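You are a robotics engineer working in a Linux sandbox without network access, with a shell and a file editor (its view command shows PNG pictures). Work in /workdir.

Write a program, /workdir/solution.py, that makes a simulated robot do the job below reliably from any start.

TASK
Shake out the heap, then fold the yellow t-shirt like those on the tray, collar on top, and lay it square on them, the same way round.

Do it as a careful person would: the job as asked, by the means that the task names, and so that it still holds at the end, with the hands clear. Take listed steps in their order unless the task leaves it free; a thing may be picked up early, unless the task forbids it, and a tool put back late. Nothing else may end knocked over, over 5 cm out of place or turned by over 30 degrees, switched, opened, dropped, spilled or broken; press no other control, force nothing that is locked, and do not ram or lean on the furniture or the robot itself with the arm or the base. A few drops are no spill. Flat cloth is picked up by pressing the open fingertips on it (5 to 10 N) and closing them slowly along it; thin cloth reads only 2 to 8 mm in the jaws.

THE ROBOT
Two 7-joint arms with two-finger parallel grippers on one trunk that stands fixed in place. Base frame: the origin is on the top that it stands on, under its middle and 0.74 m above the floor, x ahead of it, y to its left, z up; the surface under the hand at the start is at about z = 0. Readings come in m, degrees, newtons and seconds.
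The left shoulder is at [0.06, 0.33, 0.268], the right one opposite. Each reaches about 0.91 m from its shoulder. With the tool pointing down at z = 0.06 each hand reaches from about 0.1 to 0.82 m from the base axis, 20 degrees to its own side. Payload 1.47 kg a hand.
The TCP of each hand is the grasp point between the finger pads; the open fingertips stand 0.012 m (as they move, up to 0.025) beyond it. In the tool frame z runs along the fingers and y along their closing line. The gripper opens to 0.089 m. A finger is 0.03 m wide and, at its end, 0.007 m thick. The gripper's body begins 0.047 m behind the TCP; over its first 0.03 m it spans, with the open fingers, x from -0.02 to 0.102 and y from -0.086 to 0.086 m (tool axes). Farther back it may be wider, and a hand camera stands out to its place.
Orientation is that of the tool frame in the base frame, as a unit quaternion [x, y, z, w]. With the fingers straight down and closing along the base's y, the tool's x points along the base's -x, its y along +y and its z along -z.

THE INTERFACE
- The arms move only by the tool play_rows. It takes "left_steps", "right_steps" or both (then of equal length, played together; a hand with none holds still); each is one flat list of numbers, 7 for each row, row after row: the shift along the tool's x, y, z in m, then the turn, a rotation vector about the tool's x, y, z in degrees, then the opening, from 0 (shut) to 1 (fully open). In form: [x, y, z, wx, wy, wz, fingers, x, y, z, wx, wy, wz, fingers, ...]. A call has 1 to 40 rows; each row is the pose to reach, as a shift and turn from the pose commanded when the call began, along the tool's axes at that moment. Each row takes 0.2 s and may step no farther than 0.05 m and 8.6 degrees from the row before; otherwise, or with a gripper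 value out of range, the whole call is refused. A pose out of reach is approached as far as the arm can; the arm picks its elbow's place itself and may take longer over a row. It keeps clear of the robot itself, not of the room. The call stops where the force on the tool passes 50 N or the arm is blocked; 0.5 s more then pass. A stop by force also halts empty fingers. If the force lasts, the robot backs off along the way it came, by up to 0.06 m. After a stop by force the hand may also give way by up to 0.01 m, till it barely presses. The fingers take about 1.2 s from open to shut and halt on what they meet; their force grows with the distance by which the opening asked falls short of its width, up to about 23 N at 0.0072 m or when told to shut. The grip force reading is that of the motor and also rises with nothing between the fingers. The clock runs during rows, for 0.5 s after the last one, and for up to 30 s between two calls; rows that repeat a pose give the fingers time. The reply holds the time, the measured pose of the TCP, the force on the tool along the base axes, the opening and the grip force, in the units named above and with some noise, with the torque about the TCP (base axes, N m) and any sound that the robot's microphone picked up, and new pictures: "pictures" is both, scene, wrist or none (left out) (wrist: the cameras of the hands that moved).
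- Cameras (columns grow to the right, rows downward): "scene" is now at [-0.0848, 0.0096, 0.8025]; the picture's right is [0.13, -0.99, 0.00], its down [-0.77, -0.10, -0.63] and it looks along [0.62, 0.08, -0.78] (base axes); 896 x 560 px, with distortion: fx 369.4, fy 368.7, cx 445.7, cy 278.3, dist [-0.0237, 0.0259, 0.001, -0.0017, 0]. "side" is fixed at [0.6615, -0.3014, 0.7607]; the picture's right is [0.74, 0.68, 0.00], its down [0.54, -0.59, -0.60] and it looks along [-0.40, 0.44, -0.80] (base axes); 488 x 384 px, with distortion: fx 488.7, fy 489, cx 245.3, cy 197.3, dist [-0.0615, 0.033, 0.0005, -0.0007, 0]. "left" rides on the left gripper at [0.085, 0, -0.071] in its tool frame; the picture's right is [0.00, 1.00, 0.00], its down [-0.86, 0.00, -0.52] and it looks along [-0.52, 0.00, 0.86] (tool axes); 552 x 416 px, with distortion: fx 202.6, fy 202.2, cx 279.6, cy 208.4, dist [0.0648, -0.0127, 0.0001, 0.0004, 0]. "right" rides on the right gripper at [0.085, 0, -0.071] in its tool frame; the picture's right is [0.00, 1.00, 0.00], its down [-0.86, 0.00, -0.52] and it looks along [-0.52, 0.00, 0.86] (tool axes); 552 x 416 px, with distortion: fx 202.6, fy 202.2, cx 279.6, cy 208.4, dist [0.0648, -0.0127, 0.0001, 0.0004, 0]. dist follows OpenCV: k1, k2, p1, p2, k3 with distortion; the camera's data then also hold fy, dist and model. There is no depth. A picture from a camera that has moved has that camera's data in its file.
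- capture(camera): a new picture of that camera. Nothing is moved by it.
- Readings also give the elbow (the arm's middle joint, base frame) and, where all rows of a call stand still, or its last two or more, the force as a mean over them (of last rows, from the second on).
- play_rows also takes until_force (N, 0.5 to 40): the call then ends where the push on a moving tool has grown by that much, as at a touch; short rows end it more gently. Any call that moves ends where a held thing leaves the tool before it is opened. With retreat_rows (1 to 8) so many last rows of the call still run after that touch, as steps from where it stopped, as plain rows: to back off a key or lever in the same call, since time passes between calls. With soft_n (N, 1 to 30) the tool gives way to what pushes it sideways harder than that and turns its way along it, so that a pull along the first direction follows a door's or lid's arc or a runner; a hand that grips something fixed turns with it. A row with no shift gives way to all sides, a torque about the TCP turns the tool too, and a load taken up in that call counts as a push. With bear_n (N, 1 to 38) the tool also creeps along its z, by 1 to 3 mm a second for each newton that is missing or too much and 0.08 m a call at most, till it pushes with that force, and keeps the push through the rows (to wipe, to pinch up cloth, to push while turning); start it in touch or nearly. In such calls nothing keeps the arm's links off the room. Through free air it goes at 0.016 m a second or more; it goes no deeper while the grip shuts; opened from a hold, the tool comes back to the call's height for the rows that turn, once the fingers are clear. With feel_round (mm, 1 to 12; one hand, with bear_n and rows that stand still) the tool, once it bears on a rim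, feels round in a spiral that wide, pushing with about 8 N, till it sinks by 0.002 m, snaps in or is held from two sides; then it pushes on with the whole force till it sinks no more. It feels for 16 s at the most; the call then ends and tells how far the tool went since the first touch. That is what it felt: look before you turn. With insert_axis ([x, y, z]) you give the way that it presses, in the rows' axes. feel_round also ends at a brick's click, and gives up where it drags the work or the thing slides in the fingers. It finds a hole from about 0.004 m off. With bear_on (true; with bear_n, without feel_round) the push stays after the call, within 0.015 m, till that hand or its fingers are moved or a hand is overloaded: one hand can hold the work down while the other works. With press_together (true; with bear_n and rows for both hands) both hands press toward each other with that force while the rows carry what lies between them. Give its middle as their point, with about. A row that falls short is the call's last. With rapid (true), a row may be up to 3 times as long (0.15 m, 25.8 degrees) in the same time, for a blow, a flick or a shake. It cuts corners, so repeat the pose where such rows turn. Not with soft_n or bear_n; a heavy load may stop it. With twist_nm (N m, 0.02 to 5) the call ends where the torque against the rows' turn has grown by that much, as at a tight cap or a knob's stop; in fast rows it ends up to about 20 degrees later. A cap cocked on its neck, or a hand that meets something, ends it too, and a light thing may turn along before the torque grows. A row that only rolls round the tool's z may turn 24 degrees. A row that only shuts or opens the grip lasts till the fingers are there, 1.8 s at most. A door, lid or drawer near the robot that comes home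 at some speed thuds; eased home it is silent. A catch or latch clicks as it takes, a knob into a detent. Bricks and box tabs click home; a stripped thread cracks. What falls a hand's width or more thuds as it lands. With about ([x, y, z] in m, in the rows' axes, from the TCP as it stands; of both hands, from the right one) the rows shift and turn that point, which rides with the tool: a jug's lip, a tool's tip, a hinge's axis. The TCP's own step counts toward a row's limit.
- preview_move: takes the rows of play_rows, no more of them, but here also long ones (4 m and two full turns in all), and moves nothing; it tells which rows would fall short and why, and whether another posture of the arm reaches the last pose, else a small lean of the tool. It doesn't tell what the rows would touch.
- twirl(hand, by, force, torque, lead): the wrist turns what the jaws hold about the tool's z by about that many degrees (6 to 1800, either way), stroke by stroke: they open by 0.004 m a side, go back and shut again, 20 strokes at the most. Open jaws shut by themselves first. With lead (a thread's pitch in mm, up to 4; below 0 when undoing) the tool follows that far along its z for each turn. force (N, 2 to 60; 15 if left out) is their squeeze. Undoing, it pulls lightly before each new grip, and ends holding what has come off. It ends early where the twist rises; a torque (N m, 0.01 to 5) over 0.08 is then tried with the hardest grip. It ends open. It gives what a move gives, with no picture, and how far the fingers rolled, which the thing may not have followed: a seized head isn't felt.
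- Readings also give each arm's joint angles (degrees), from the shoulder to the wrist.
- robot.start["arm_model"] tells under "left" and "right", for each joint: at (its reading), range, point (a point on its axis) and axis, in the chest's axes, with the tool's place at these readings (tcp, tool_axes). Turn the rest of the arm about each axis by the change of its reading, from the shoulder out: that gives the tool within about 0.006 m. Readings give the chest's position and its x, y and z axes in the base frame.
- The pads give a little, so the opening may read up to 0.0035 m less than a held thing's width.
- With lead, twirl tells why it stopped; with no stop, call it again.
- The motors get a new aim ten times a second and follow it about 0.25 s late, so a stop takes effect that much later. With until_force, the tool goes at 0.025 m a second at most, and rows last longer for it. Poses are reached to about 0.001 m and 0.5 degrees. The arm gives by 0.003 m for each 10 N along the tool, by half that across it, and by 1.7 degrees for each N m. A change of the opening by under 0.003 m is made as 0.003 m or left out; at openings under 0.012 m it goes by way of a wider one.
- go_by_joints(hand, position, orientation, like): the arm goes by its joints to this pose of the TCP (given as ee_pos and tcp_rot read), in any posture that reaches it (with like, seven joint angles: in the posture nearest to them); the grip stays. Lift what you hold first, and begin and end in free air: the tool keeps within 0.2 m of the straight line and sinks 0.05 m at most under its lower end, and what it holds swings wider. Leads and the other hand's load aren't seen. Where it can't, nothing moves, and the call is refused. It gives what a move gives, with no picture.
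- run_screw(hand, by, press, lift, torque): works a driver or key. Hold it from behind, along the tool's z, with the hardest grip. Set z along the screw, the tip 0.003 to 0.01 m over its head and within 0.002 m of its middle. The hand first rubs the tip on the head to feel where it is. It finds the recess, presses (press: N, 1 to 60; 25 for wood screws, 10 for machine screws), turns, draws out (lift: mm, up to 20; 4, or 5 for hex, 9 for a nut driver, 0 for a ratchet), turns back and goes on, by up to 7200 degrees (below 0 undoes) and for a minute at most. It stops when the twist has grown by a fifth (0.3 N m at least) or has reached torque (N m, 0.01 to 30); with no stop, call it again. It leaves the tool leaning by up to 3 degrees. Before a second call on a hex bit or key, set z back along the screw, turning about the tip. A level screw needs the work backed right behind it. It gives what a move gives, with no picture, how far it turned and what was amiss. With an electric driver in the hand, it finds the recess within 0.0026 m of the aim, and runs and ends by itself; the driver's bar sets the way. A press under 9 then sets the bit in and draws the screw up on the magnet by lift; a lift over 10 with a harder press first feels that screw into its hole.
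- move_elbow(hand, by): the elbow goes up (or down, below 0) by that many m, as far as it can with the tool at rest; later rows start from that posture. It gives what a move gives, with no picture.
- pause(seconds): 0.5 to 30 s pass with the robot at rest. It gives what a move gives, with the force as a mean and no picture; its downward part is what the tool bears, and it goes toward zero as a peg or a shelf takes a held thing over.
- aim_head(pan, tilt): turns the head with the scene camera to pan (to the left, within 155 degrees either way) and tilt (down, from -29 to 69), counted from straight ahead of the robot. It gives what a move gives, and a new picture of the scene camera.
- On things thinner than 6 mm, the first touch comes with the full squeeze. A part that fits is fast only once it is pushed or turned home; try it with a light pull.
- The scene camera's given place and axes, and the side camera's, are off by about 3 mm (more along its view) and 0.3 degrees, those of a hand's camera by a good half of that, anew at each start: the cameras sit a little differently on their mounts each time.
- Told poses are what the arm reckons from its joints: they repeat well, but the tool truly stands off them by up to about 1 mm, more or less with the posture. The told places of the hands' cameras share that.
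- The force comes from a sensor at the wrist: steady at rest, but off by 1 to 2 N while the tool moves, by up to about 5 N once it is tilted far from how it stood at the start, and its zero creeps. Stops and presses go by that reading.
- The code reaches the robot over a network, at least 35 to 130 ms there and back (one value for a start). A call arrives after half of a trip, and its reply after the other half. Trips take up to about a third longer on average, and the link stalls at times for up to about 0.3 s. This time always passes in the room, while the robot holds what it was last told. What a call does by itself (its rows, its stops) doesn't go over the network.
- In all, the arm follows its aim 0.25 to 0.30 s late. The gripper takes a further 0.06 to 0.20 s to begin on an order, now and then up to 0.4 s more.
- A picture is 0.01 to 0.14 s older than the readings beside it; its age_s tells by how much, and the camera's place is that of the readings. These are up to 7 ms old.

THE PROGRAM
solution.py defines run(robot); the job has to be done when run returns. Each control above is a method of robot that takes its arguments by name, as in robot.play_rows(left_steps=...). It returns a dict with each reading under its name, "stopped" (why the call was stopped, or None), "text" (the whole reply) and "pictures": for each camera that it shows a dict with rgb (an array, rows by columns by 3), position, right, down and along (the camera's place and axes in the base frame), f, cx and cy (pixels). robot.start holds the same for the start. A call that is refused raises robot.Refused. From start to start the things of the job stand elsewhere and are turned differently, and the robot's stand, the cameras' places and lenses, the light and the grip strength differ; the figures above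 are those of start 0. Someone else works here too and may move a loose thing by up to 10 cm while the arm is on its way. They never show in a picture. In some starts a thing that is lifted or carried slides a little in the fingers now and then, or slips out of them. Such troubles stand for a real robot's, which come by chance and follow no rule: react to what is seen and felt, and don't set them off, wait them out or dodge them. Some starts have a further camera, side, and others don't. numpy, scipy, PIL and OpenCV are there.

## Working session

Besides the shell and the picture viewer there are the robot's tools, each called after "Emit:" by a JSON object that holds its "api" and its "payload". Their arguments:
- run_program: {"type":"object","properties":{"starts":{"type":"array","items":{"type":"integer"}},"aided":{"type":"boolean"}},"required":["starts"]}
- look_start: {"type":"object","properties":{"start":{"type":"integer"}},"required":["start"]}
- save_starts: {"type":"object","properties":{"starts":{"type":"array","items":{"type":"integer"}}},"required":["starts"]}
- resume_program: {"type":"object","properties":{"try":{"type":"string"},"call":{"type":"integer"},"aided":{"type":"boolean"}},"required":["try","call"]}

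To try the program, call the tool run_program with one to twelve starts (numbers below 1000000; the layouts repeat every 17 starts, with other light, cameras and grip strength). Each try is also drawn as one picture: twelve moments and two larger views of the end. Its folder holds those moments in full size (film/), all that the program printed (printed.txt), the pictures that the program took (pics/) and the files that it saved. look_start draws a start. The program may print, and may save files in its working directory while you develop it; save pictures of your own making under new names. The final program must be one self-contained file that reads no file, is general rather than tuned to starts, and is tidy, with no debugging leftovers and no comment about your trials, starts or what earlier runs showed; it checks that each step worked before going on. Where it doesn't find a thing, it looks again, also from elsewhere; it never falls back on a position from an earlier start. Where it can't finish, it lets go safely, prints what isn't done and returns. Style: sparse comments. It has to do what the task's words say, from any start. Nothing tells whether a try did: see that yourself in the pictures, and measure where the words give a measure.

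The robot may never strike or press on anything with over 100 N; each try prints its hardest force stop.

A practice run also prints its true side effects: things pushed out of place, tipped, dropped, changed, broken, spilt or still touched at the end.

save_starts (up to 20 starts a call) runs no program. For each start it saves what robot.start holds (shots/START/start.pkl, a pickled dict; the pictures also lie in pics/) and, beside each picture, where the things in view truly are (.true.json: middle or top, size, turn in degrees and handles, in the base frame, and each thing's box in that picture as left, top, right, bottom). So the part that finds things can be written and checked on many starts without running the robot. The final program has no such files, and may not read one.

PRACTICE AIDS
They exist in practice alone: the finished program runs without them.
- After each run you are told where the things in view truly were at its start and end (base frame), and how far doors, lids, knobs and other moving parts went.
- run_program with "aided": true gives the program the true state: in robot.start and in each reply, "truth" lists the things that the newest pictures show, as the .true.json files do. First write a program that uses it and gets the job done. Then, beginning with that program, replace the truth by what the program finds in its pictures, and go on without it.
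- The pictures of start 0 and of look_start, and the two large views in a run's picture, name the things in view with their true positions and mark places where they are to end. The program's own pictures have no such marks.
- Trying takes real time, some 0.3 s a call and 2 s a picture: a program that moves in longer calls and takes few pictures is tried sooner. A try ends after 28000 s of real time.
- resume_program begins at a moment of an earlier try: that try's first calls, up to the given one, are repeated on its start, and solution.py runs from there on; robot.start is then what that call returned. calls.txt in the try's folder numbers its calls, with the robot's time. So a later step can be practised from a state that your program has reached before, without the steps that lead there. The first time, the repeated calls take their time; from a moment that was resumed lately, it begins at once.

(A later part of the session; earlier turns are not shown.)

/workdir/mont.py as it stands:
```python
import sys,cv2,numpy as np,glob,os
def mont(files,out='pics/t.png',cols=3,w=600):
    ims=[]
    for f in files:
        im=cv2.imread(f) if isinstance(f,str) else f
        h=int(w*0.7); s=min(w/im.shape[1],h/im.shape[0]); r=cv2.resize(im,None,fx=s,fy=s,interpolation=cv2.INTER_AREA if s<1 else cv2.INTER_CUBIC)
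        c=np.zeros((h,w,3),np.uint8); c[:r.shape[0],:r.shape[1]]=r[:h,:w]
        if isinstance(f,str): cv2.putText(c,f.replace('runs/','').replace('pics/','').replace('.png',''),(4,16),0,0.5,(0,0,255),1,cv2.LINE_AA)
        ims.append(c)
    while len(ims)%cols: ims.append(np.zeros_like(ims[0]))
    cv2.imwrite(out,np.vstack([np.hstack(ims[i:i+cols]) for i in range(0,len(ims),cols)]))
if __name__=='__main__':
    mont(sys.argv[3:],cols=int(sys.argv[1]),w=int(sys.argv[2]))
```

```bash
cd /workdir; cat src/e_plan.py src/f_arms.py
```

```text
# ---------------------------------------------------------------- planning

# A pose is the fingertips' x, y, z, the bearing of the hand's camera and the lean of the fingers.
# A waypoint adds how far the planner may change that lean, along and across the camera's bearing.
FIXED, ON_TABLE, SLIGHT, MODEST, FREE = (0, 0), (25, 0), (13, 13), (25, 25), (37, 37)


def waypoints(tips, yaw, leeway, lean=(0, 0)):
    tips = np.atleast_2d(tips)
    way = np.zeros((len(tips), 8))
    way[:, :3], way[:, 3], way[:, 4:6], way[:, 6:] = tips, yaw, lean, leeway
    return way


def staying(pose, count=1):
    return np.tile(np.r_[pose[:6], FIXED], (count, 1))


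def subdivided(ways, step, turn):
    """The hands' ways in equally many short steps, and where their original points went."""
    changes = [np.diff(way, axis=0) for way in ways.values()]
    counts = np.max([np.maximum(norm(d[:, :3]) / step, (np.abs(d[:, 3]) + norm(d[:, 4:6])) / turn)
                     for d in changes], axis=0)
    marks = np.r_[0, np.cumsum(np.maximum(np.ceil(counts), 1))].astype(int)
    steps = np.arange(marks[-1] + 1)
    return {hand: np.stack([np.interp(steps, marks, column) for column in way.T], -1)
            for hand, way in ways.items()}, marks


class Choices:
    """The leans that one hand may take at each of its waypoints, with their prices."""

    def __init__(self, room, hand, way, penalty):
        allowed = (np.abs(LEANS) <= way[:, None, 6:] + 1e-6).all(-1)
        point, lean = np.nonzero(allowed)
        poses = way[point, :6]
        poses[:, 4:] += placed(LEANS, at(0 * way[:, :2], way[:, 3]))[point, lean]
        posture = room.posture(hand, poses)
        pinching = way[point, 6] > way[point, 7]
        cost = price(room.arm_strain(hand, posture)) + (norm(LEANS[lean]) / np.where(pinching, 14, 45)) ** np.where(pinching, 3, 2)
        self.poses, self.links, self.cost = [], [], []
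        for k in range(len(way)):
            here = np.flatnonzero(point == k)
            here = here[cost[here] < cost[here].min() + INFEASIBLE / 2]
            self.poses.append(poses[here])
            self.links.append(posture.links[here].astype(np.float32))
            self.cost.append(cost[here])
        self.cost[0] += penalty
        self.least = sum(c.min() for c in self.cost)

    def changes(self, k):
        swing = norm(self.poses[k - 1][:, None, 4:] - self.poses[k][:, 4:])
        return (swing / 35) ** 2 + 2 * (swing > 26)


def arm_gap(left, right):
    """Least distance between the arms for each pair of their postures."""
    radii = LINK_RADII + 0.03 * (np.arange(len(LINK_RADII)) < 5)
    reach = [norm(links - links[:1]).max(0) + radii for links in (left, right)]
    a, b = np.nonzero(norm(left[0][:, None] - right[0]) - reach[0][:, None] - reach[1] < 0.04)
    if not len(a):
        return np.ones((len(left), len(right)))
    p, q = left[:, a].transpose(1, 0, 2), right[:, b].transpose(1, 0, 2)
    squares = dot(p, p)[:, :, None] + dot(q, q)[:, None] - 2 * p @ q.transpose(0, 2, 1)
    return (np.sqrt(np.abs(squares)) - (radii[a] + radii[b]).astype(np.float32)[:, None, None]).min(0)


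def best_leans(left, right):
    """The cheapest poses of both hands along their ways, by dynamic programming."""
    total, trail = 0, []
    for k in range(len(left.cost)):
        if k:
            by_left = total[:, None, :] + left.changes(k)[:, :, None]
            by_right = by_left.min(0)[:, :, None] + right.changes(k)
            trail.append((by_left.argmin(0), by_right.argmin(1)))
            total = by_right.min(1)
        near = strain(arm_gap(left.links[k], right.links[k]), 0.035, 0.008)
        total = total + left.cost[k][:, None] + right.cost[k] + price(near)
    picks = [np.unravel_index(total.argmin(), total.shape)]
    for from_left, from_right in reversed(trail):
        i, j = picks[0]
        picks.insert(0, (from_left[i, from_right[i, j]], from_right[i, j]))
    return total.min(), {hand: np.array([poses[pick[n]] for poses, pick in zip(choices.poses, picks)])
                         for n, (hand, choices) in enumerate(zip(HANDS, (left, right)))}


class Plan:
    """Poses for both hands; each may be rolled by any of the given angles, the first two preferred."""

    def __init__(self, room, ways, rolls=None):
        ways, self.marks = subdivided(ways, 0.09, 25)
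        options = [[Choices(room, hand, ways[hand] + np.eye(8)[3] * roll, 3.0 * (n > 1))
                    for n, roll in enumerate((rolls or {}).get(hand, [0]))] for hand in HANDS]
        self.cost, self.poses = np.inf, None
        for left, right in sorted(itertools.product(*options), key=lambda pair: pair[0].least + pair[1].least):
            if left.least + right.least < min(self.cost, np.inf if self.poses is None else INFEASIBLE):
                cost, poses = best_leans(left, right)
                if cost < self.cost:
                    self.cost, self.poses = cost, poses
        self.feasible = self.cost < INFEASIBLE

    def pose(self, hand, key):
        return self.poses[hand][self.marks[key]]

    def leg(self, first, last, hands):
        return {hand: self.poses[hand][self.marks[first] + 1:self.marks[last] + 1] for hand in hands}


def travel_way(room, hand, start, goal):
    """Eight waypoints through free air: up, across and down, never winding the wrist through its stop."""
    share = np.linspace(0, 1, 6)[:, None]
    ends = np.array([start[:3], goal[:3]])
    if np.allclose(start, goal):
        return staying(start, 8)
    if norm(ends[0, :2] - ends[1, :2]) > 0.04:
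        ends[:, 2] = np.maximum(ends[:, 2], TRAVEL_HEIGHT)
    tips = ends[0] + share * (ends[1] - ends[0])
    base, azimuths = room.shoulders[hand][:2], room.azimuth(hand, ends)
    if abs(azimuths[1] - azimuths[0]) > 60:
        radii = norm(ends[:, :2] - base)
        tips[:, :2] = base + (radii[0] + share * np.diff(radii)) * heading(azimuths[0] + share[:, 0] * np.diff(azimuths))
        tips[1:-1, :2] -= short_of(room.depth - tips[1:-1, :2] @ room.normal, 0.16)[:, None] * room.normal
    rolls = wrap(np.array([start[3], goal[3]]) - azimuths)
    way = waypoints(np.vstack([start[:3], tips, goal[:3]]), 0, FREE)
    way[:, 3] = room.azimuth(hand, way) + rolls[0] + np.r_[0, share[:, 0], 1] * np.diff(rolls)
    way[:2, 4:], way[-2:, 4:] = np.r_[start[4:6], FIXED], np.r_[goal[4:6], FIXED]
    way[1, 6:] = way[-2, 6:] = SLIGHT
    return way


def plan_travel(room, starts, goals):
    """Both hands at once where that is easy, else one after the other."""
    ways = {hand: travel_way(room, hand, starts[hand], goals.get(hand, starts[hand])) for hand in HANDS}
    plans = [Plan(room, ways)]
    for first in HANDS if len(goals) == 2 and not plans[0].feasible else ():
        second = OTHER[first]
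        plans.append(Plan(room, {first: np.vstack([ways[first], staying(ways[first][-1], 7)]),
                                 second: np.vstack([staying(ways[second][0], 7), ways[second]])}))
    return min(plans, key=lambda plan: plan.cost)


def viewing_pose(room, rest, points):
    """The hand, and its pose, whose camera sees all these points from as straight above as it can."""
    centre = points.mean(0)
    poses = np.array([np.r_[centre[:2] + turned(shift, yaw), height, yaw, lean] for yaw, height, shift, lean in itertools.product(
        range(0, 360, 20), (0.27, 0.33, 0.39), 0.06 * np.mgrid[-1:3, -2:3].reshape(2, -1).T, LEANS[[0, 1, 3, 5, 7]])])
    axes = tool_frames(poses[:, 3], poses[:, 4:])
    lens = poses[:, :3] + axes @ (LENS - TIP * UP)
    x, y, z = np.moveaxis((points - lens[:, None]) @ axes, -1, 0)
    cut_off = worst(strain(-x / z, 0.7, 0.85), strain(x / z, 0.12, 0.22), strain(np.abs(y) / (0.86 * z - 0.52 * x), 0.95, 1.2))
    quality = 6 * cut_off.max(-1) + (norm(lens[:, :2] - centre[:2]) / 0.2) ** 2 + 3 * poses[:, 2] + norm(poses[:, 4:]) / 40
    costs = []
    for hand in HANDS:
        posture, other = room.posture(hand, poses), room.posture(OTHER[hand], rest[OTHER[hand]][None])
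        near = strain(arm_gap(posture.links, other.links)[:, 0], 0.06, 0.015)
        costs.append(quality + 2 * price(room.arm_strain(hand, posture)) + price(near) + strain(np.abs(posture.joints[:, 6]), 45, 135))
    which, k = np.unravel_index(np.argmin(costs), np.shape(costs))
    return HANDS[which], poses[k]


# ---------------------------------------------------------------- moving

class Arms:
    """Plays planned poses on the robot and checks that they are reached."""

    def __init__(self, robot, room):
        self.robot, self.room, self.reading = robot, room, robot.start
        self.opening = {hand: 1.0 for hand in HANDS}
        self.rest = {hand: self.resting_pose(hand) for hand in HANDS}

    def resting_pose(self, hand):
        """Drawn in above the table, as far out of the head's view as the walls allow."""
        azimuths = SIDE[hand] * np.arange(10, -60, -5)
        tips = at(self.room.shoulders[hand][:2] + 0.21 * heading(azimuths), 0.28)
        poses = waypoints(tips, azimuths, FIXED)[:, :6]
        cost = price(self.room.arm_strain(hand, self.room.posture(hand, poses))) + 0.02 * np.arange(len(poses))
        return poses[cost.argmin()]

    def frame(self, hand):
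        return np.array(self.reading[hand + "_ee_pos"], float), Rotation.from_quat(self.reading[hand + "_tcp_rot"])

    def pose(self, hand):
        tcp, rotation = self.frame(hand)
        x, _, z = rotation.as_matrix().T
        lean = unit(z[:2]) * np.degrees(np.arccos(np.clip(-z[2], -1, 1)))
        along = tool_frames(0, lean).T @ x
        return np.r_[tcp + TIP * z, -bearing(along), lean]

    def poses(self):
        return {hand: self.pose(hand) for hand in HANDS}

    def holds(self, hand):
        return self.reading[hand + "_gripper_width"] > 0.0012

    def check_hold(self, hands):
        if not all(self.holds(hand) for hand in hands):
            raise Setback("the cloth is not in the fingers")

    def play(self, poses, step=0.045, linger=0, **options):
        """Goes through these poses; tells whether something stopped the hands."""
        ways = {}
        for hand, way in poses.items():
            way = np.vstack([self.pose(hand), np.atleast_2d(way)[:, :6]])
            way[0, 3] = way[1, 3] + wrap(way[0, 3] - way[1, 3])
            ways[hand] = way
        ways, _ = subdivided(ways, step, 8)
        ways = {hand: np.vstack([way[1:]] + [way[-1:]] * linger) for hand, way in ways.items()}
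        for first in range(0, len(next(iter(ways.values()))), 40):
            part = {hand: way[first:first + 40] for hand, way in ways.items()}
            self.call(self.robot.play_rows, **{hand + "_steps": self.rows(hand, way) for hand, way in part.items()},
                      **options)
            if "until_force" in options and self.reading["stopped"]:
                return True
            for hand, way in part.items():
                miss = self.pose(hand) - way[-1]
                if "bear_n" not in options and (norm(miss[:3]) > 0.025 or abs(wrap(miss[3])) + norm(miss[4:]) > 15):
                    log("short", hand, miss, self.reading["text"][:600])  # DEV
                    raise Setback(f"the {hand} hand did not get where it should")
        return False

    def rows(self, hand, way):
        tcp, rotation = self.frame(hand)
        axes = tool_frames(way[:, 3], way[:, 4:])
        shifts = rotation.inv().apply(way[:, :3] - TIP * axes[..., 2] - tcp)
        turns = (rotation.inv() * Rotation.from_matrix(axes)).as_rotvec(degrees=True)
        return np.c_[shifts, turns, np.broadcast_to(self.opening[hand], len(way))].ravel().tolist()

    def call(self, control, **arguments):
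        try:
            self.reading = control(**arguments)
        except self.robot.Refused as refusal:
            raise Setback(f"a move was refused ({refusal})")
        for h in HANDS:  # DEV
            if h + "_steps" in arguments or arguments.get("hand") == h:  # DEV
                log("   ", h[0], self.reading["t"], np.round(self.pose(h)[:3], 3), self.pose(h)[3:].round().astype(int), "F", self.reading[h + "_force"], "w", self.reading[h + "_gripper_width"], [round(v) for v in self.reading[h + "_joint angles"]], (self.reading["stopped"] or "")[:90])  # DEV

    def still_rows(self, openings, **options):
        steps = [value for opening in openings for value in [0.0] * 6 + [float(opening)]]
        self.call(self.robot.play_rows, **{hand + "_steps": steps for hand in options.pop("hands")}, **options)

    def set_opening(self, hands, opening):
        self.opening.update({hand: opening for hand in hands})
        self.still_rows([opening], hands=hands)

    def pinch(self, hands):
        """Presses the open fingertips on the cloth and closes them slowly along it."""
        opening = self.opening[hands[0]]
        self.opening.update({hand: 0.0 for hand in hands})
        self.still_rows([opening] * 3 + [opening / 2, 0], hands=hands, bear_n=7)

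    def settle(self, hand, tolerance=14):
        """Brings the arm back to its elbow-up posture, from which it drifts as it moves."""
        pose = self.pose(hand)
        if np.abs(self.room.posture(hand, pose).joints - self.reading[hand + "_joint angles"]).max() > tolerance:
            self.by_joints(hand, pose)

    def by_joints(self, hand, pose):
        axes = tool_frames(pose[3], pose[4:])
        self.call(self.robot.go_by_joints, hand=hand, position=(pose[:3] - TIP * axes[:, 2]).tolist(),
                  orientation=Rotation.from_matrix(axes).as_quat().tolist(), like=self.room.posture(hand, pose).joints.tolist())

    def travel(self, goals, opening=None):
        plan = plan_travel(self.room, self.poses(), goals)
        log("  travel", round(plan.cost, 1))  # DEV
        if opening is not None:
            self.opening.update({hand: opening for hand in goals})
        self.play({hand: plan.poses[hand][1:] for hand in goals})
        for hand in goals:
            self.settle(hand)

    def resting(self, hand):
        return norm(self.pose(hand)[:3] - self.rest[hand][:3]) < 0.02

    def park(self, hands=HANDS):
        goals = {hand: self.rest[hand] for hand in hands if not self.resting(hand)}
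        if goals:
            self.travel(goals)

    def draw_in(self):
        """From any posture: first away from the walls, then into the resting posture."""
        for hand in HANDS:
            pose, rest = self.pose(hand), self.rest[hand]
            try:
                self.play({hand: np.r_[rest[:2] + 0.03 * heading(rest[3] - SIDE[hand] * 45), rest[2:3], pose[3:]]})
            except Setback:
                pass
            self.by_joints(hand, rest)

    def set_down(self, hand):
        """Lays what one hand holds on a free part of the table."""
        spots = places_on_table(self.room)[::24]
        tight = self.room.crowding(placed(patch(-0.15, 0.15, 0.15), spots)).mean(-1)
        spot = spots[(4 * tight + sum(self.room.effort(h, at(spots, 0.1)) for h in HANDS)).argmin()]
        pose = np.r_[spot[:2], 0.4, self.room.azimuth(hand, spot), 0, 0]
        plan = Plan(self.room, {hand: waypoints([pose[:3], at(spot, 0.08)], pose[3], FREE),
                                OTHER[hand]: staying(self.pose(OTHER[hand]), 2)})
        self.travel({hand: plan.pose(hand, 0)})
        self.play(plan.leg(0, 1, [hand]))

    def withdraw(self):
        """Sets down whatever the hands hold and parks them."""
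        carrier = next((hand for hand in HANDS if self.opening[hand] == 0 and self.holds(hand)), None)
        try:
            if carrier:
                self.set_opening([OTHER[carrier]], 0.6)
                self.park([OTHER[carrier]])
                self.set_down(carrier)
        except Setback:
            pass
        try:
            self.set_opening(HANDS, 0.6)
            self.park()
        except Setback:
            self.draw_in()

    def shake(self, hands):
        top = {hand: self.pose(hand) for hand in hands}
        self.play({hand: [raised(pose, -0.12), pose] * 3 for hand, pose in top.items()}, step=0.14, linger=3, rapid=True)

    def stretch(self, widest):
        """Draws the hands apart till the cloth between them is taut; gives their distance."""
        def apart(gap):
            poses = self.poses()
            line = poses["left"][:3] - poses["right"][:3]
            return {hand: pose + np.r_[SIDE[hand] * unit(line) * (gap - norm(line)) / 2, 0, 0, 0]
                    for hand, pose in poses.items()}

        if self.gap() < widest and self.play(apart(widest), step=0.02, until_force=2.5):
            self.play(apart(self.gap() - 0.01))
        return self.gap()

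    def gap(self):
        return norm(self.pose("left")[:3] - self.pose("right")[:3])


def raised(pose, height):
    return pose + np.eye(6)[2] * height
```

```bash
cd /workdir; cat src/g_carry.py src/h_shirt.py
```

```text
# ---------------------------------------------------------------- carrying cloth

HOVER, PINCH, HANG = 0, 1, 7


def crossing(left, right):
    """Price of two hands standing behind each other, or on each other's side."""
    return strain(unit(left - right)[..., 1], 0.6, -0.6) ** 2


def pair_effort(room, points):
    """What it costs to pinch these pairs of table points, with whichever hand suits each."""
    return np.min([room.effort("left", at(points[..., k, :], 0)) + room.effort("right", at(points[..., 1 - k, :], 0))
                   + crossing(points[..., k, :], points[..., 1 - k, :]) for k in (0, 1)], axis=0)


def places_on_table(room):
    deep, wide, angle = np.meshgrid(room.depth - np.arange(0.03, 0.7, 0.02), np.arange(room.left_end, room.right_end, 0.04),
                                    room.facing + np.arange(-180, 180, 15), indexing="ij")
    centres = deep.reshape(-1, 1) * room.normal + wide.reshape(-1, 1) * room.rightward
    return at(centres, angle.ravel())[room.crowding(centres, tray=False) < 1]


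def pinching_way(point, height, yaw=0):
    return np.vstack([waypoints(at(point, height + 0.07), yaw, MODEST), waypoints(at(point, height), yaw, ON_TABLE)])


class Carry:
    """Pinching the cloth at one or two points, letting it hang, and laying it down at a place.

    The profile lists distances ahead of that place and heights; ahead is the bearing, on the cloth
    as it lies now, that is to point the way the hands move as they lay it.
    """

    def __init__(self, points, closings, ahead, profile, footprint, gap=None, height=0.008, rise=0.6, leeway=FREE,
                 on_tray=False, pace=0.045, leaves_flap=False):
        self.points, self.closings, self.ahead = np.atleast_2d(points), closings, ahead
        self.profile, self.footprint = np.array(profile, float), footprint
        self.height, self.rise, self.leeway, self.on_tray, self.pace = height, rise, leeway, on_tray, pace
        self.leaves_flap = leaves_flap
        self.span = norm(self.points[0] - self.points[-1])
        self.gap = self.span if gap is None else gap
        self.start = np.r_[self.points.mean(0), ahead]
        self.sides = np.sign(local(self.points, self.start)[:, 1]) * (len(self.points) - 1)
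        self.assignments = [HANDS, HANDS[::-1]] if len(self.points) == 2 else [(hand,) for hand in HANDS]

    def laying_tips(self, n, places, gap):
        across = np.full(len(self.profile), self.sides[n] * gap / 2)
        return at(placed(np.c_[self.profile[:, 0], across], places), self.profile[:, 1])

    def laying_way(self, n, place, gap):
        tips = self.laying_tips(n, place, gap)
        way = waypoints(np.vstack([tips, tips[-1] + 0.07 * UP]), 0, self.leeway)
        way[-2:, 6:] = np.minimum(self.leeway, MODEST)
        return way

    def with_yaw(self, room, hand, way, yaw, turns):
        """Two hands turn with the cloth between them; a single one just keeps its wrist still."""
        if len(self.points) == 1:
            turns = room.azimuth(hand, way) - room.azimuth(hand, way[0])
        way[:, 3] = yaw + turns
        return way

    def plan(self, room, rest, hands, place):
        share = np.linspace(0, 1, HANG - PINCH)
        turns = wrap(place[2] - self.ahead) * np.clip((share - self.rise / 2) / (1 - self.rise / 2), 0, 1)
        hang = placed([[self.profile[0, 0], 0]], place)[0]
        middles = at(self.start[:2] + share[:, None] * (hang - self.start[:2]), self.ahead + turns)
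        heights = np.interp(share, [0, self.rise], [self.height + 0.09, self.profile[0, 1]])
        ways = {}
        for n, hand in enumerate(hands):
            point = self.points[n]
            lifted = placed([[0, self.sides[n] * min(self.span, self.gap) / 2]], middles)[:, 0]
            way = np.vstack([pinching_way(point, self.height), waypoints(at(lifted, heights), 0, self.leeway),
                             self.laying_way(n, place, self.gap)])
            ways[hand] = self.with_yaw(room, hand, way, 90, np.r_[0, 0, turns, [turns[-1]] * (len(self.profile) + 1)])
        rolls = {hand: np.add.outer(self.closings[n], [0, 180]).ravel() for n, hand in enumerate(hands)}
        return Plan(room, {hand: ways.get(hand, staying(rest[hand], len(way))) for hand in HANDS}, rolls)

    def plan_laying(self, room, poses, hands, place):
        gap = min(norm(poses[hands[0]][:3] - poses[hands[-1]][:3]), self.gap + 0.01)
        ways = {hand: staying(pose, len(self.profile) + 2) for hand, pose in poses.items()}
        for n, hand in enumerate(hands):
            ways[hand][1:] = self.laying_way(n, place, gap)
            self.with_yaw(room, hand, ways[hand], poses[hand][3], 0)
        return Plan(room, ways)

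    def estimates(self, room, hands, places):
        tips = {hand: self.laying_tips(n, places, self.gap) for n, hand in enumerate(hands)}
        cost = sum(room.effort(hand, tips[hand]).max(-1) + room.effort(hand, at(self.points[n:n + 1], 0))
                   for n, hand in enumerate(hands))
        if len(hands) == 2:
            cost += crossing(tips["left"][:, -1], tips["right"][:, -1]) + (wrap(places[:, 2] - self.ahead) / 100) ** 2
            cost += crossing(*(self.points[hands.index(hand)] for hand in HANDS))
        return cost + 0.5 * norm(places[:, :2] - self.start[:2])

    def choose(self, room, rest, places, extra=0, follow_up=None, tries=24):
        """The hands, the place and the plan that suit best, or None."""
        extra = extra + np.zeros(len(places))
        kept = (extra < 4) & (np.abs(wrap(places[:, 2] - self.ahead)) < (110 if len(self.points) == 2 else 181))
        places, extra = places[kept], extra[kept]
        if not len(places):
            return None
        costs = np.array([self.estimates(room, hands, places) + extra for hands in self.assignments])
        kept = costs.min(0) < costs.min() + 8
        places, costs = places[kept], costs[:, kept]
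        covered = placed(self.footprint, places)
        costs += price(room.crowding(covered, not self.on_tray).max(-1)) + 25 * room.hidden(covered).mean(-1)
        found = []
        for _ in range(tries):
            which, k = np.unravel_index(costs.argmin(), costs.shape)
            if costs[which, k] >= INFEASIBLE or len(found) == 3:
                break
            hands, place = self.assignments[which], places[k]
            plan = self.plan(room, rest, hands, place)
            cost = plan.cost + (follow_up(place) if follow_up and plan.feasible else 0)
            if cost < INFEASIBLE:
                found.append(Choice(cost / len(plan.poses["left"]) + costs[which, k], self, hands, place, plan))
            likeness = np.exp(-(norm(places[:, :2] - place[:2]) / 0.06) ** 2 - (wrap(places[:, 2] - place[2]) / 20) ** 2)
            costs[which] += 0.8 * likeness + 0.05 * (cost >= INFEASIBLE)
            costs[which, k] = INFEASIBLE
        return cheapest(found)


Choice = collections.namedtuple("Choice", "cost carry hands place plan")


def cheapest(choices):
    return min(filter(None, choices), key=lambda choice: choice.cost, default=None)


# ---------------------------------------------------------------- the tray by its rim

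RIM, RIM_LEAN, RIM_HEIGHT = 0.1475, 18, 0.0065


def rim_way(trays, end, height):
    """A hand on the rim at one end of the tray, leaning away from the pile."""
    trays = np.atleast_2d(trays)
    tips = at(placed([[end * RIM, 0]], trays)[:, 0], height)
    return waypoints(tips, trays[:, 2] + 90, FIXED, -end * RIM_LEAN * heading(trays[:, 2]))


def tray_paths(start, goal):
    """Straight and bowed ways from one place to another, with their prices."""
    share = np.linspace(0, 1, 9)[:, None]
    shift = np.r_[goal[:2] - start[:2], wrap(goal[2] - start[2])]
    arch = 4 * share * (1 - share)
    for bow, skew, twist in itertools.product(np.linspace(-0.45, 0.45, 13), (0, -0.6, 0.6), (0, -15, 15, -30, 30)):
        aside = bow * (1 + skew * (2 * share - 1)) * turned(shift[:2], 90)
        yield start + share * shift + arch * at(aside, twist), abs(bow) + 0.05 * abs(skew) + abs(twist) / 200


Haul = collections.namedtuple("Haul", "cost hand end path plan")


def haul_along(room, rest, path):
    hauls = []
    for hand, end in itertools.product(HANDS, (1, -1)):
        way = np.vstack([rim_way(path[0], end, 0.11), rim_way(path, end, RIM_HEIGHT), rim_way(path[-1], end, 0.11)])
        if room.effort(hand, way[:, :3]).max() < 3.9:
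            plan = Plan(room, {hand: way, OTHER[hand]: staying(rest[OTHER[hand]], len(way))}, {hand: [0, 180]})
            if plan.feasible:
                hauls.append(Haul(plan.cost / len(way), hand, end, path, plan))
    return cheapest(hauls)


def plan_haul(room, rest, start, goal, keep_clear=None, tightest=0.8):
    """How to slide the tray past everything else to a goal, or to where the grip is changed; else None."""
    paths = []
    for path, cost in tray_paths(start, goal):
        tight = room.crowding(placed(TRAY_EDGE, path), tray=False).max(-1)
        if keep_clear is not None:
            tight = np.maximum(tight, [strain(box_distance(keep_clear, place, TRAY_HALF).min(), 0.04, 0.012) for place in path])
        if tight.max() <= max(tightest, tight[0] + 0.2, tight[-1] + 0.2):
            paths.append((cost + (tight ** 2).mean(), path))
    paths = sorted(paths, key=lambda item: item[0])[:12:3]
    for split in (None, 4, 2, 6):
        hauls = []
        for cost, path in paths:
            legs = [haul_along(room, rest, leg) for leg in ([path[:split + 1], path[split:]] if split else [path])]
            if all(legs):
                hauls.append(legs[0]._replace(cost=cost + sum(leg.cost for leg in legs) + 0.5 * bool(split)))
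        if hauls:
            return cheapest(hauls)
    return None


# ---------------------------------------------------------------- the shirt's shape

# The flat shirt, seen from its row of flags: x runs to the collar, y to the side.
HALF_SHIRT = np.array([[0.089, 0.025], [0.106, 0.053], [0.083, 0.105], [0.051, 0.142], [-0.042, 0.241],
                       [-0.107, 0.19], [-0.084, 0.168], [-0.379, 0.172]])
SHIRT = np.vstack([HALF_SHIRT, HALF_SHIRT[::-1] * [1, -1]])
SHIRT_AREA = cv2.contourArea(SHIRT.astype(np.float32))
EDGE_GRIPS = np.array([[0.04, 0.135], [-0.362, 0.157]])
FOLD_GRIPS = np.array([[0.058, 0.1], [-0.354, 0.1]])


def along_outline(corners, count):
    loop = np.vstack([corners, corners[:1]])
    run = np.r_[0, np.cumsum(norm(np.diff(loop, axis=0)))]
    return np.stack([np.interp(np.linspace(0, run[-1], count, endpoint=False), run, column) for column in loop.T], -1)


class Region:
    """A flat area that tells how far outside it points are."""

    def __init__(self, mask, origin, cell):
        self.origin, self.cell = origin, cell
        self.field = (cell * (ndimage.distance_transform_edt(~mask) - ndimage.distance_transform_edt(mask)
                              + mask - 0.5)).astype(np.float32)
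        self.points = origin + cell * np.argwhere(mask)[:, ::-1]
        self.area, self.centre = len(self.points) * cell ** 2, self.points.mean(0)
        contours, _ = cv2.findContours(mask.astype(np.uint8), cv2.RETR_EXTERNAL, cv2.CHAIN_APPROX_NONE)
        self.outline = origin + cell * max(contours, key=len)[:, 0]

    def distance(self, points):
        pixels = ((points - self.origin) / self.cell).astype(np.float32).reshape(-1, *points.shape[-2:])
        return cv2.remap(self.field, pixels, None, cv2.INTER_LINEAR, borderMode=cv2.BORDER_REPLICATE).reshape(
            points.shape[:-1])

    def ends(self):
        """The two points that lie farthest apart."""
        hull = cv2.convexHull(self.outline.astype(np.float32))[:, 0]
        spans = norm(hull[:, None] - hull)
        return hull[list(np.unravel_index(spans.argmax(), spans.shape))]

    def inside_tip(self, tip, depth=0.016):
        """A point to pinch just inside a tip, and the bearing in which the tip points."""
        outward = unit(tip - self.points[norm(self.points - tip) < 0.04].mean(0))
        return tip - depth * outward, bearing(outward)


FLAT = Region(cv2.fillPoly(np.zeros((500, 500), np.uint8), [((SHIRT + 0.5) / 0.002).round().astype(np.int32)], 1) > 0,
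              np.array([-0.5, -0.5]), 0.002)


def firmness(points):
    """Sleeves flop about, so they count for less than the body."""
    return np.where(np.abs(points[:, 1]) > 0.176, 0.35, 1)


def beyond_fold(points, shapes):
    """A shape is a place of the flat shirt, then the bearing and offset of a line beyond which it is folded over."""
    return dot(points - FLAT.centre, heading(shapes[..., None, 3])) - shapes[..., None, 4]


def mirrored(points, shapes, over):
    return points - 2 * over[..., None] * heading(shapes[..., None, 3])


def folded(points, shapes):
    """Where points of the flat shirt lie on the table."""
    return placed(mirrored(points, shapes, np.maximum(beyond_fold(points, shapes), 0)), shapes)


def shape_distance(points, shapes):
    inverse = at(0 * shapes[..., :2], -shapes[..., 2])
    points = placed(points - shapes[..., None, :2], inverse)
    over = beyond_fold(points, shapes)
    return np.maximum(np.minimum(FLAT.distance(points), FLAT.distance(mirrored(points, shapes, over))), over)


class ShirtFit:
    """The flat or once folded shirt that explains a silhouette best."""

    def __init__(self, region, bunting=None):
        self.region, self.bunting = region, bunting
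        self.seen, self.rim = along_outline(region.outline, 70), along_outline(SHIRT, 60)
        shapes = self.first_guesses()
        random = np.random.default_rng(0)
        for keep, scale in zip((60, 60, 40, 30, 20, 12, 8, 5, 3, 3), 0.75 ** np.arange(10)):
            shapes = shapes[np.argsort(self.misfit(shapes))[:keep]]
            tried = shapes[:, None] + scale * random.normal(size=(keep, 90, 5)) * [0.012, 0.012, 4, 8, 0.015]
            tried[:, 0] = shapes
            shapes = tried[np.arange(keep), self.misfit(tried.reshape(-1, 5)).reshape(keep, -1).argmin(1)]
        self.shape, self.error = shapes[self.misfit(shapes).argmin()], self.misfit(shapes).min()

    def first_guesses(self):
        folds = np.array([[0, 0, 0, angle, offset] for angle in range(0, 360, 15) for offset in np.arange(0, 0.28, 0.03)])
        cloth = FLAT.points[::97]
        over = beyond_fold(cloth, folds)
        weights = np.where(FLAT.distance(mirrored(cloth, folds, over)) < 0, 0.5, 1)
        centres = (folded(cloth, folds) * weights[..., None]).sum(1) / weights.sum(1)[:, None]
        shapes = [np.c_[self.region.centre - turned(centres, angle), np.full(len(folds), angle), folds[:, 3:]]
                  for angle in range(0, 360, 10)]
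        return np.vstack(shapes + ([folds + np.r_[self.bunting, 0, 0]] if self.bunting is not None else []))

    def misfit(self, shapes):
        misses = np.c_[shape_distance(self.seen, shapes), np.maximum(self.region.distance(folded(self.rim, shapes)), 0)]
        cost = (np.log1p((misses / 0.008) ** 2) * np.r_[np.ones(len(self.seen)), firmness(self.rim)]).mean(1)
        if self.bunting is not None:
            flags = placed(FLAGS, self.bunting)
            found = folded(FLAGS, shapes)
            cost += 0.1 * np.log1p((np.minimum(norm(found - flags).mean(1), norm(found - flags[::-1]).mean(1)) / 0.012) ** 2)
        return cost

    def grips(self, points):
        """Table points for these points of the shirt, or None where it lies double or out of shape."""
        over = beyond_fold(points, self.shape)
        doubled = (FLAT.distance(mirrored(points, self.shape, over)) < 0.018) & (np.abs(over) > 0.03)
        if doubled.any() or over.max() > 0.03:
            return None
        rim = along_outline(SHIRT, 200)
        shifts = np.array(list(itertools.product(np.arange(-0.03, 0.031, 0.002), repeat=2)))
        found, errors = [], []
        for point in points:
            near = rim[(norm(rim - point) < 0.09) & (shape_distance(folded(rim, self.shape), self.shape) > -0.004)]
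            misses = self.region.distance(folded(near, self.shape) + shifts[:, None])
            cost = (np.log1p((misses / 0.005) ** 2) * firmness(near)).mean(1) + (norm(shifts) / 0.035) ** 2
            matched = folded(point[None], self.shape)[0] + shifts[cost.argmin()]
            nudge = norm(shifts) + (self.region.distance(matched + shifts) > -0.013)
            found.append(matched + shifts[nudge.argmin()])
            errors.append(cost.min() + 20 * nudge.min())
        return (np.array(found), max(errors)) if max(errors) < 2.5 else None

    def fold_grips(self, side):
        """Points on one fold line of the flat shirt: beside the collar, going by the print, and at the hem."""
        shoulder, hem = FOLD_GRIPS * [1, side]
        found = self.grips(hem[None])
        if found is None:
            return None
        points = np.vstack([placed([shoulder], self.bunting), found[0]])
        astray = np.abs(local(points[1], self.bunting) - hem)
        margin = -self.region.distance(points[:1])[0]
        log("fold grips", side, points, "hem error", float(found[1]), "astray", astray, "margin", float(margin))  # DEV
        return points if found[1] < 1.1 and astray[0] < 0.025 and astray[1] < 0.05 and 0.008 < margin < 0.04 else None

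    def side_nearest(self, point):
        return np.sign(local(point, self.shape)[1])


class Oblong:
    """A folded shirt with its print on top: its place, pointing to the collar, and its measures."""

    def __init__(self, region, bunting):
        place = bunting.copy()
        for _ in range(3):
            points = local(region.points, place)
            back, front = np.percentile(points[:, 0], [0.3, 99.7])
            stations = np.linspace(back + 0.03, front - 0.05, 16)
            sides = np.array([np.percentile(points[np.abs(points[:, 0] - x) < 0.005, 1], [0, 100]) for x in stations])
            slope, offset = np.polyfit(stations, sides.mean(1), 1)
            middle = (back + front) / 2
            place = np.r_[placed([[middle, offset + slope * middle]], place)[0], place[2] + np.degrees(np.arctan(slope))]
        self.region, self.place, self.length = region, place, front - back
        self.stations, self.sides = stations - middle, sides
        self.width = np.median(np.diff(sides))
        self.bulge = np.abs(sides).max() - self.width / 2
        self.filled = region.area / (self.length * self.width)
        self.print_at, self.print_turn = local(bunting, place), wrap(bunting[2] - place[2])

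    def across(self, station, inset):
        """Two points inside the long edges."""
        edges = [np.median(side[np.argsort(np.abs(self.stations - station))[:3]]) for side in self.sides.T]
        return np.array([[station, edges[0] + inset], [station, edges[1] - inset]])
```

```bash
cd /workdir; cat view.py all.py last.py t_decide.py t_mock.py
```

```text
"""view.py RUN starts... : one row per start of the looks, with the grips"""
import sys,glob,re,ast,cv2,numpy as np,os
from geo import *
from prog import folded,along_outline,SHIRT
def events(d):
    pics=sorted(f for f in glob.glob(d+'/pics/*.png') if not os.path.basename(f).startswith('000'))
    calls=[l for l in open(d+'/calls.txt') if 'capture' in l or 'aim_head' in l]
    calls=calls[len(calls)-len(pics):]
    num={f:l.split()[0] for f,l in zip(pics,calls)}
    pics=[f for f,l in zip(pics,calls) if 'capture' in l]
    ev=[];k=0
    for l in open(d+'/log.txt'):
        if l.startswith('  picture'):
            if k<len(pics): ev.append({'f':pics[k],'l':[l],'n':num[pics[k]]})
            k+=1
        elif ev: ev[-1]['l'].append(l)
    return ev
def tile(e,S=300,half=0.36):
    L=e['l']; g=lambda k:[l for l in L if l.startswith(k)]
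    c=ast.literal_eval(re.search(r'\[.*?\]',g('cloth')[-1]).group()); res=2*half/S
    o=ortho(loadpic(e['f']),c[0]-half,c[0]+half,c[1]-half,c[1]+half,res,0.005)[:S,:S,::-1].copy()
    px=lambda p:np.c_[(c[1]+half-np.atleast_2d(p)[:,1])/res,(c[0]+half-np.atleast_2d(p)[:,0])/res].round().astype(np.int32)
    t='a'+g('cloth')[-1].split('area ')[1][:4]
    for l in g('fit'):
        m=re.match(r'fit (\[.*?\]) ([\d.]+)',l)
        if m:
            t+=' e'+m.group(2)[:4]
            if float(m.group(2))<1: cv2.polylines(o,[px(folded(along_outline(SHIRT,200),np.array(eval(m.group(1)))))],1,(255,120,0),1)
    for l in g('carry')[:1]:
        m=re.match(r'carry (\(.*?\)) from (\[\[.*?\]\]) to (\[.*?\]) travel (\S+)',l); p=np.array(eval(m.group(2))); pl=eval(m.group(3)); t+=' L'+m.group(4)[1:]
        for h,q in zip(eval(m.group(1)),p): cv2.circle(o,px(q)[0],4,(255,0,0) if h=='left' else (0,0,255),-1)
        a=np.array(pl[:2]); cv2.arrowedLine(o,px(a-0.08*np.array([np.cos(np.radians(pl[2])),np.sin(np.radians(pl[2]))]))[0],px(a)[0],(0,130,0),1,tipLength=0.3)
    cv2.putText(o,e['n']+' '+t,(2,14),0,0.48,(0,0,0),3,cv2.LINE_AA); cv2.putText(o,e['n']+' '+t,(2,14),0,0.48,(255,255,255),1,cv2.LINE_AA)
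    return o
if __name__=='__main__':
    rows=[]; N=int(os.environ.get('N',9)); A=int(os.environ.get('A',0)); S=min(300,1800//N)
    for n in sys.argv[2:]:
        ev=events(f'runs/{sys.argv[1]}_start{n}'); T=[]
        for i,e in enumerate(ev):
            if any(l.startswith('cloth') for l in e['l']):
                o=tile(e,S); rest=[l for x in ev[i:] for l in x['l']]; nxt=[j for j,l in enumerate(rest) if l.startswith('cloth')]+[len(rest)]*2
                sb=[l for l in rest[:nxt[1]] if l.startswith('setback')]
                cv2.putText(o,str(n)+' '+(sb[0][8:45].strip() if sb else ''),(2,S-5),0,0.42,(0,0,255),1,cv2.LINE_AA); T.append(o)
        T=T[A:] if A>=0 else T[-N:]
        while T:
            r=T[:N]; T=T[N:] if os.environ.get('W') else []
            rows.append(np.hstack(r+[np.zeros((S,S,3),np.uint8)]*(N-len(r))))
    cv2.imwrite('pics/t.png',np.vstack(rows))
"""all.py RUN start [cols w]: every picture that the log names, cropped, with the measures"""
import sys,cv2,glob,os,re
from mont import mont
d=f'runs/{sys.argv[1]}_start{sys.argv[2]}'
F=sorted(f for f in glob.glob(d+'/pics/*.png') if not os.path.basename(f).startswith('000')); L=open(d+'/log.txt').read().splitlines()
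P=[i for i,l in enumerate(L) if l.startswith('  picture')]; F=F[-len(P):]; out=[]
for f,i in zip(F,P):
    nxt=L[i+1] if i+1<len(L) else ''
    if nxt.startswith(('  new','tray','rim')) and not os.environ.get('ALL'): continue
    im=cv2.imread(f); im=(im[60:460,170:730] if 'scene' in f else im if 'side' in f else im[:330,40:512]).copy(); cv2.putText(im,os.path.basename(f)[:3],(4,20),0,0.6,(0,0,255),2); out.append(im)
    m=re.search(r"\], ([\d.]+), ([\d.]+), \[",L[i])
    for l in L[i+1:i+4]:
        if l.startswith(('oblong','pile')): print(os.path.basename(f)[:3],l,'top',m and m.group(2))
mont(out[-int(os.environ.get('K',16)):],cols=int(sys.argv[3]) if len(sys.argv)>3 else 4,w=int(sys.argv[4]) if len(sys.argv)>4 else 460)
"""last.py RUN starts: hang picture and following close look for carries of a given travel"""
import sys,os
from view import events
from mont import mont
F=[]
for n in sys.argv[2:]:
    ev=events(f'runs/{sys.argv[1]}_start{n}')
    for i,e in enumerate(ev):
        if any(l.startswith('carry') and 'travel -0.144' in l for l in e['l']): F+=[x['f'] for x in ev[i+2:i+4]]
import cv2
def crop(f):
    im=cv2.imread(f); return im[60:460,170:730] if 'scene' in f else im[:330,40:512]
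mont([crop(f) for f in F],cols=4,w=460)
"""t_decide.py RUN start:call:last[:flap] ... : what the logic chooses on a logged look"""
import sys,re,time,pickle,numpy as np,cv2,types
import prog; from prog import *
from view import events,tile
from geo import loadpic
LINES=[]
def lg(*a): LINES.append(" ".join(str(np.round(x,3).tolist() if isinstance(x,(np.ndarray,float)) else x) for x in a)+"\n")
prog.log=lg
def job_for(d,eye):
    L=open(d+'/log.txt').read(); w=re.findall(r'^wall \S+ (\S+) (\S+)',L,re.M)[-1]; e=eval(re.search(r'^edges (\[.*?\]) (\[.*?\])',L,re.M).expand(r'[\1,\2]'))
    j=Job.__new__(Job); sh={h:np.array([0.06,SIDE[h]*0.33,0.268]) for h in HANDS}
    j.room=r=Room(sh,float(w[0]),float(w[1])); r.right_end=e[0][2]; r.front=-e[1][2]; r.tray=np.array(eval(re.search(r'^tray (\[.*?\])',L,re.M).group(1)))
    j.arms=Arms(types.SimpleNamespace(start={}),r); r.note_blind_spots(np.array(eye),j.arms.rest); j.places=places_on_table(r); j.expected=None
    return j
if __name__=='__main__':
    T=[]
    for a in sys.argv[2:]:
        n,call,last,*flap=a.split(':'); d=f'runs/{sys.argv[1]}_start{n}'; ev=events(d); k=[i for i,e in enumerate(ev) if e['n']==call][0]
        p=loadpic(ev[k]['f']); p={x:np.array(v) if isinstance(v,list) else v for x,v in p.items()}; j=job_for(d,p['position']); del LINES[:]
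        region,b,fl=j.cloth_in(View(p,(0.35,-0.15),0.65,0.004,0.0025)); b=b if fl.mean()>0.55 else None
        if box_distance(WORK_SPOT,j.room.tray,TRAY_HALF)<0.38: j.room.tray=np.r_[0.79*j.room.rightward-0.07*j.room.normal,45]
        prev=[l for e in ev[:k] for l in e['l'] if l.startswith('carry')][-1]; pl=np.array(eval(re.search(r'to (\[.*?\])',prev).group(1)))
        c=types.SimpleNamespace(leaves_flap=bool(flap),profile=np.array([[float(prev.split('travel ')[1].split()[0]),0]]))
        t=time.time(); kind,ch=next((s for s in j.next_hold(region,b,[(last,Choice(0,c,None,pl,None))]) if s[1]),(None,None))
        print(a,kind,ch and (round(ch.cost,1),ch.carry.profile[0,0],ch.carry.leaves_flap,ch.place.round(2)),'cpu',round(time.time()-t,1),'flags',fl.round(1),*[l.split('hem')[0][5:13]+l.split('hem')[1].strip() for l in LINES if l.startswith('fold grips')])
        if ch: lg("carry",ch.hands,"from",ch.carry.points,"to",ch.place,"travel",ch.carry.profile[0,0])
        o=tile({'f':ev[k]['f'],'l':LINES,'n':n+':'+call},300); cv2.putText(o,str(kind),(2,295),0,0.6,(0,0,255),2); T.append(o)
    T+=[T[0]*0]*(-len(T)%6); cv2.imwrite('pics/t.png',np.vstack([np.hstack(T[i:i+6]) for i in range(0,len(T),6)]))
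import sys,pickle,json,time,glob,numpy as np,cv2
import prog
from prog import *
prog.ROUNDS=9
VERB=len(sys.argv)>2
def lg(*a):
    if VERB and a[0]!='   ' and a[0]!='  travel': print(*[np.round(x,3).tolist() if isinstance(x,(np.ndarray,float)) else x for x in a])
    if a[0]=='  travel' and a[1]>=100: print('   BAD TRAVEL',a[1])
    if a[0] in('setback','NOT DONE'): print('   ',*a)
prog.log=lg
import re
TR={int(f.split('start')[1].split('/')[0])%17:np.array(eval(re.search(r'^tray (\[.*?\])',open(f).read(),re.M).group(1))) for f in glob.glob('runs/021*/log.txt')}
class Mock:
    class Refused(Exception): pass
    def __init__(s,n):
        s.start=pickle.load(open(f'shots/{n}/start.pkl','rb')); s.r=dict(s.start); s.r['stopped']=None; s.r['text']=''; s.room=None
    def sync(s,h):
        s.r[h+'_joint angles']=s.job.room.posture(h,s.job.arms.__class__.pose(type('A',(),{'frame':lambda self,h:(np.array(s.r[h+'_ee_pos']),Rotation.from_quat(s.r[h+'_tcp_rot']))})(),h)).joints.tolist()
    def play_rows(s,**k):
        s.r=dict(s.r)
        for h in HANDS:
            if h+'_steps' in k:
                rows=np.reshape(k[h+'_steps'],(-1,7)); assert len(rows)<=40
                f=3 if k.get('rapid') else 1
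                d=np.diff(np.vstack([np.zeros(7),rows]),axis=0)
                R=Rotation.from_rotvec(np.vstack([[0,0,0],rows[:,3:6]]),degrees=True)
                ang=np.degrees((R[:-1].inv()*R[1:]).magnitude())
                if norm(d[:,:3]).max()>0.05*f or ang.max()>8.6*f: print('   REFUSE',norm(d[:,:3]).max(),ang.max())
                r=Rotation.from_quat(s.r[h+'_tcp_rot'])
                s.r[h+'_ee_pos']=np.array(s.r[h+'_ee_pos'])+r.apply(rows[-1,:3]); s.r[h+'_tcp_rot']=(r*R[-1]).as_quat()
                s.r[h+'_gripper_width']=max(rows[-1,6]*0.089,0.005); s.sync(h); n=len(rows)
        s.r['t']+=0.2*n+0.6
        return s.r
    def go_by_joints(s,hand,position,orientation,like):
        s.r=dict(s.r); s.r[hand+'_ee_pos']=position; s.r[hand+'_tcp_rot']=orientation; s.sync(hand); s.r['t']+=3; return s.r
    def aim_head(s,**k): return s.start
def region(polys):
    m=np.zeros((700,700),np.uint8); o=np.array([-0.4,-0.9]); c=0.0025
    for p in polys: cv2.fillPoly(m,[((p-o)/c).round().astype(np.int32)],1)
    return Region(m>0,o,c)
def rect(a,b,w): return np.array([[a,-w],[b,-w],[b,w],[a,w]])
class MJob(Job):
    def __init__(s,robot,n):
        Job.__init__(s,robot); robot.job=s; s.rng=np.random.default_rng(n)
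        T=[t for f in glob.glob(f'shots/*/pics/*.true.json') if int(f.split('/')[1])%17==n%17 for t in json.load(open(f))['things']]
        h=[t for t in T if t['name'].startswith('yellow')][0]; p=[t for t in T if t['name'].startswith('folded')]
        p=p or [{'centre':[0.0,-0.6] if n%17 in (1,4,5,8,16) else [0.42,-0.48],'yaw':-90 if n%17 in (1,4,5,8,16) else -40}]
        s.tr=np.r_[np.mean([t['centre'][:2] for t in p],0),wrap(np.mean([t['yaw'] for t in p])+90)]
        if n%17 not in(1,4,5,8,16) and not 0<s.tr[2]<90: s.tr[2]=wrap(s.tr[2]+180)
        s.seen=(region([placed(rect(-0.07,0.07,0.09),np.r_[h['centre'][:2],s.room.facing])]),None); s.room.tray=s.tr; s.room.tray=TR.get(n%17,s.tr); s.room.front=s.room.depth-0.78; s.room.right_end=0.94 if s.room.facing>20 else 0.87; s.stage=[]
    def look_at_tray(s,guess,height=0):
        s.close_look(at(placed(TRAY_CORNERS,s.room.tray),0.02)); s.pile=Oblong(region([placed(rect(-0.12,0.12,0.105),s.room.tray)]),s.room.tray+0.); return True
    def draw(s,ch,reg):
        im=np.full((330,420,3),255,np.uint8); px=lambda p:np.round(np.c_[(0.55-np.atleast_2d(p)[:,1])/0.0035,(0.85-np.atleast_2d(p)[:,0])/0.0035]).astype(np.int32)
        r=s.room; cv2.polylines(im,[px(r.depth*r.normal+np.outer([-2,2],r.rightward))],0,(0,0,0),2)
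        for c in r.shoulders.values(): cv2.circle(im,px(c[:2])[0],17,(150,150,150),-1)
        cv2.circle(im,px(np.array([0.,0]))[0],14,(50,50,50),-1)
        cv2.fillPoly(im,[px(placed(rect(-.15,.15,.1225),r.tray))],(200,200,200)); cv2.fillPoly(im,[px(reg.outline)],(0,200,240))
        if ch:
            for h,p in zip(ch.hands,ch.carry.points):
                col=(255,0,0) if h=='left' else (0,0,255); cv2.circle(im,px(p)[0],4,col,-1); cv2.polylines(im,[px(ch.plan.poses[h][:,:2])],0,col,1)
            cv2.putText(im,f'{ch.cost:.1f}',(5,20),0,0.6,(0,0,0),1)
        s.ims=getattr(s,'ims',[])+[im]
    def check_rim(s,h,e): pass
    def picture(s,c): return None
    def has_moved(s,r): return False
    def look(s): s.arms.park(); return s.seen
    def look_at_folded(s,place,half,height): s.close_look(at(outline(half+0.02,place),height)); return Oblong(*s.seen)
    def perform(s,ch,reg,*a,**k):
        s.draw(ch,reg)
        Job.perform(s,ch,reg,*a,**k); c,p=ch.carry,ch.place; L=-c.profile[0,0]
        s.stage.append(f"{''.join(h[0] for h in ch.hands)}:{L:.2f}{'f' if c.leaves_flap else ''}/{ch.cost:.1f}")
        if len(ch.hands)==1: s.seen=(region([placed(rect(-L,0.015,0.05),p)]),None)
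        elif c.gap==0.54:
            m=s.rng.choice([1,-1]); A=np.array([-0.365,0.16*m]); u=s.rng.random(); B=(np.array([0.09,-0.06])*u+(1-u)*np.array([-0.04,-0.225]))*[1,m]
            an=bearing(B-A)+s.rng.choice([90,-90]); rot=p[2]-an
            sh=np.r_[p[:2]-turned((A+B)/2,rot),rot,an,(A-FLAT.centre)@heading(an)+0.012]
            pts=folded(FLAT.points[::3],sh); m=np.zeros((700,700),np.uint8); q=((pts-[-0.4,-0.9])/0.0025).round().astype(int); m[q[:,1],q[:,0]]=1
            s.seen=(Region(cv2.morphologyEx(m,cv2.MORPH_CLOSE,np.ones((5,5)))>0,np.array([-0.4,-0.9]),0.0025),sh[:3] if s.rng.random()<0.5 else None)
        elif c.gap==0.425 and len(c.profile)==4:
            side=c.sides[0]; pl=np.r_[placed([[-0.148,side*0.16]],p)[0],p[2]+90*side]
            pol=placed(SHIRT,pl); loc=local(pol,p); loc[:,0]=np.maximum(loc[:,0],-L-0.03)
            loc[:,0]=np.minimum(loc[:,0],0.0); over=dot(heading(c.ahead),c.start[:2]-reg.centre)<0; s.seen=(region([placed(loc,p)]),pl if (s.seen[1] is None)==over else None)
        elif len(c.profile)==len(STRIP_PROFILE):
            side=c.sides[0]; pl=np.r_[placed([[-0.08,0]],p)[0],p[2]+90*side]
            s.seen=(region([placed(rect(-0.242,0.242,0.105),pl)]),np.r_[placed([[0.14,0]],pl)[0],pl[2]])
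        else:
            pl=p+[0,0,180]; s.seen=(region([placed(rect(-0.122,0.122,0.107),pl)]),np.r_[placed([[0.02,0]],pl)[0],pl[2]])
_pt=prog.plan_travel
def pt(room,starts,goals):
    p=_pt(room,starts,goals)
    if not p.feasible:
        import os; pickle.dump((room.facing,room.depth,room.right_end,starts,goals),open(f'/tmp/bad_{len(glob.glob("/tmp/bad_*"))}.pkl','wb'))
    return p
prog.plan_travel=pt
import os
_f=prog.find_table_edge
prog.find_table_edge=lambda p,f,d:_f(p,f,d) if len(f)>1 else (0,0,0)
prog.find_tray=lambda pic,g:(g,np.ones(4))
for n in eval(sys.argv[1]):
    t=time.time(); r=Mock(n); j=MJob(r,n)
    for step in (j.work,j.put_tray_back,j.arms.park):
        try: step()
        except (Hopeless,Setback) as e: print('   NOT DONE',e)
    pickle.dump(j.ims,open(f'/tmp/ims_{n}.pkl','wb'))
    print(n,'tray',j.tr.round(2),' '.join(j.stage),'sim',round(r.r['t']),'cpu',round(time.time()-t),flush=True)
```

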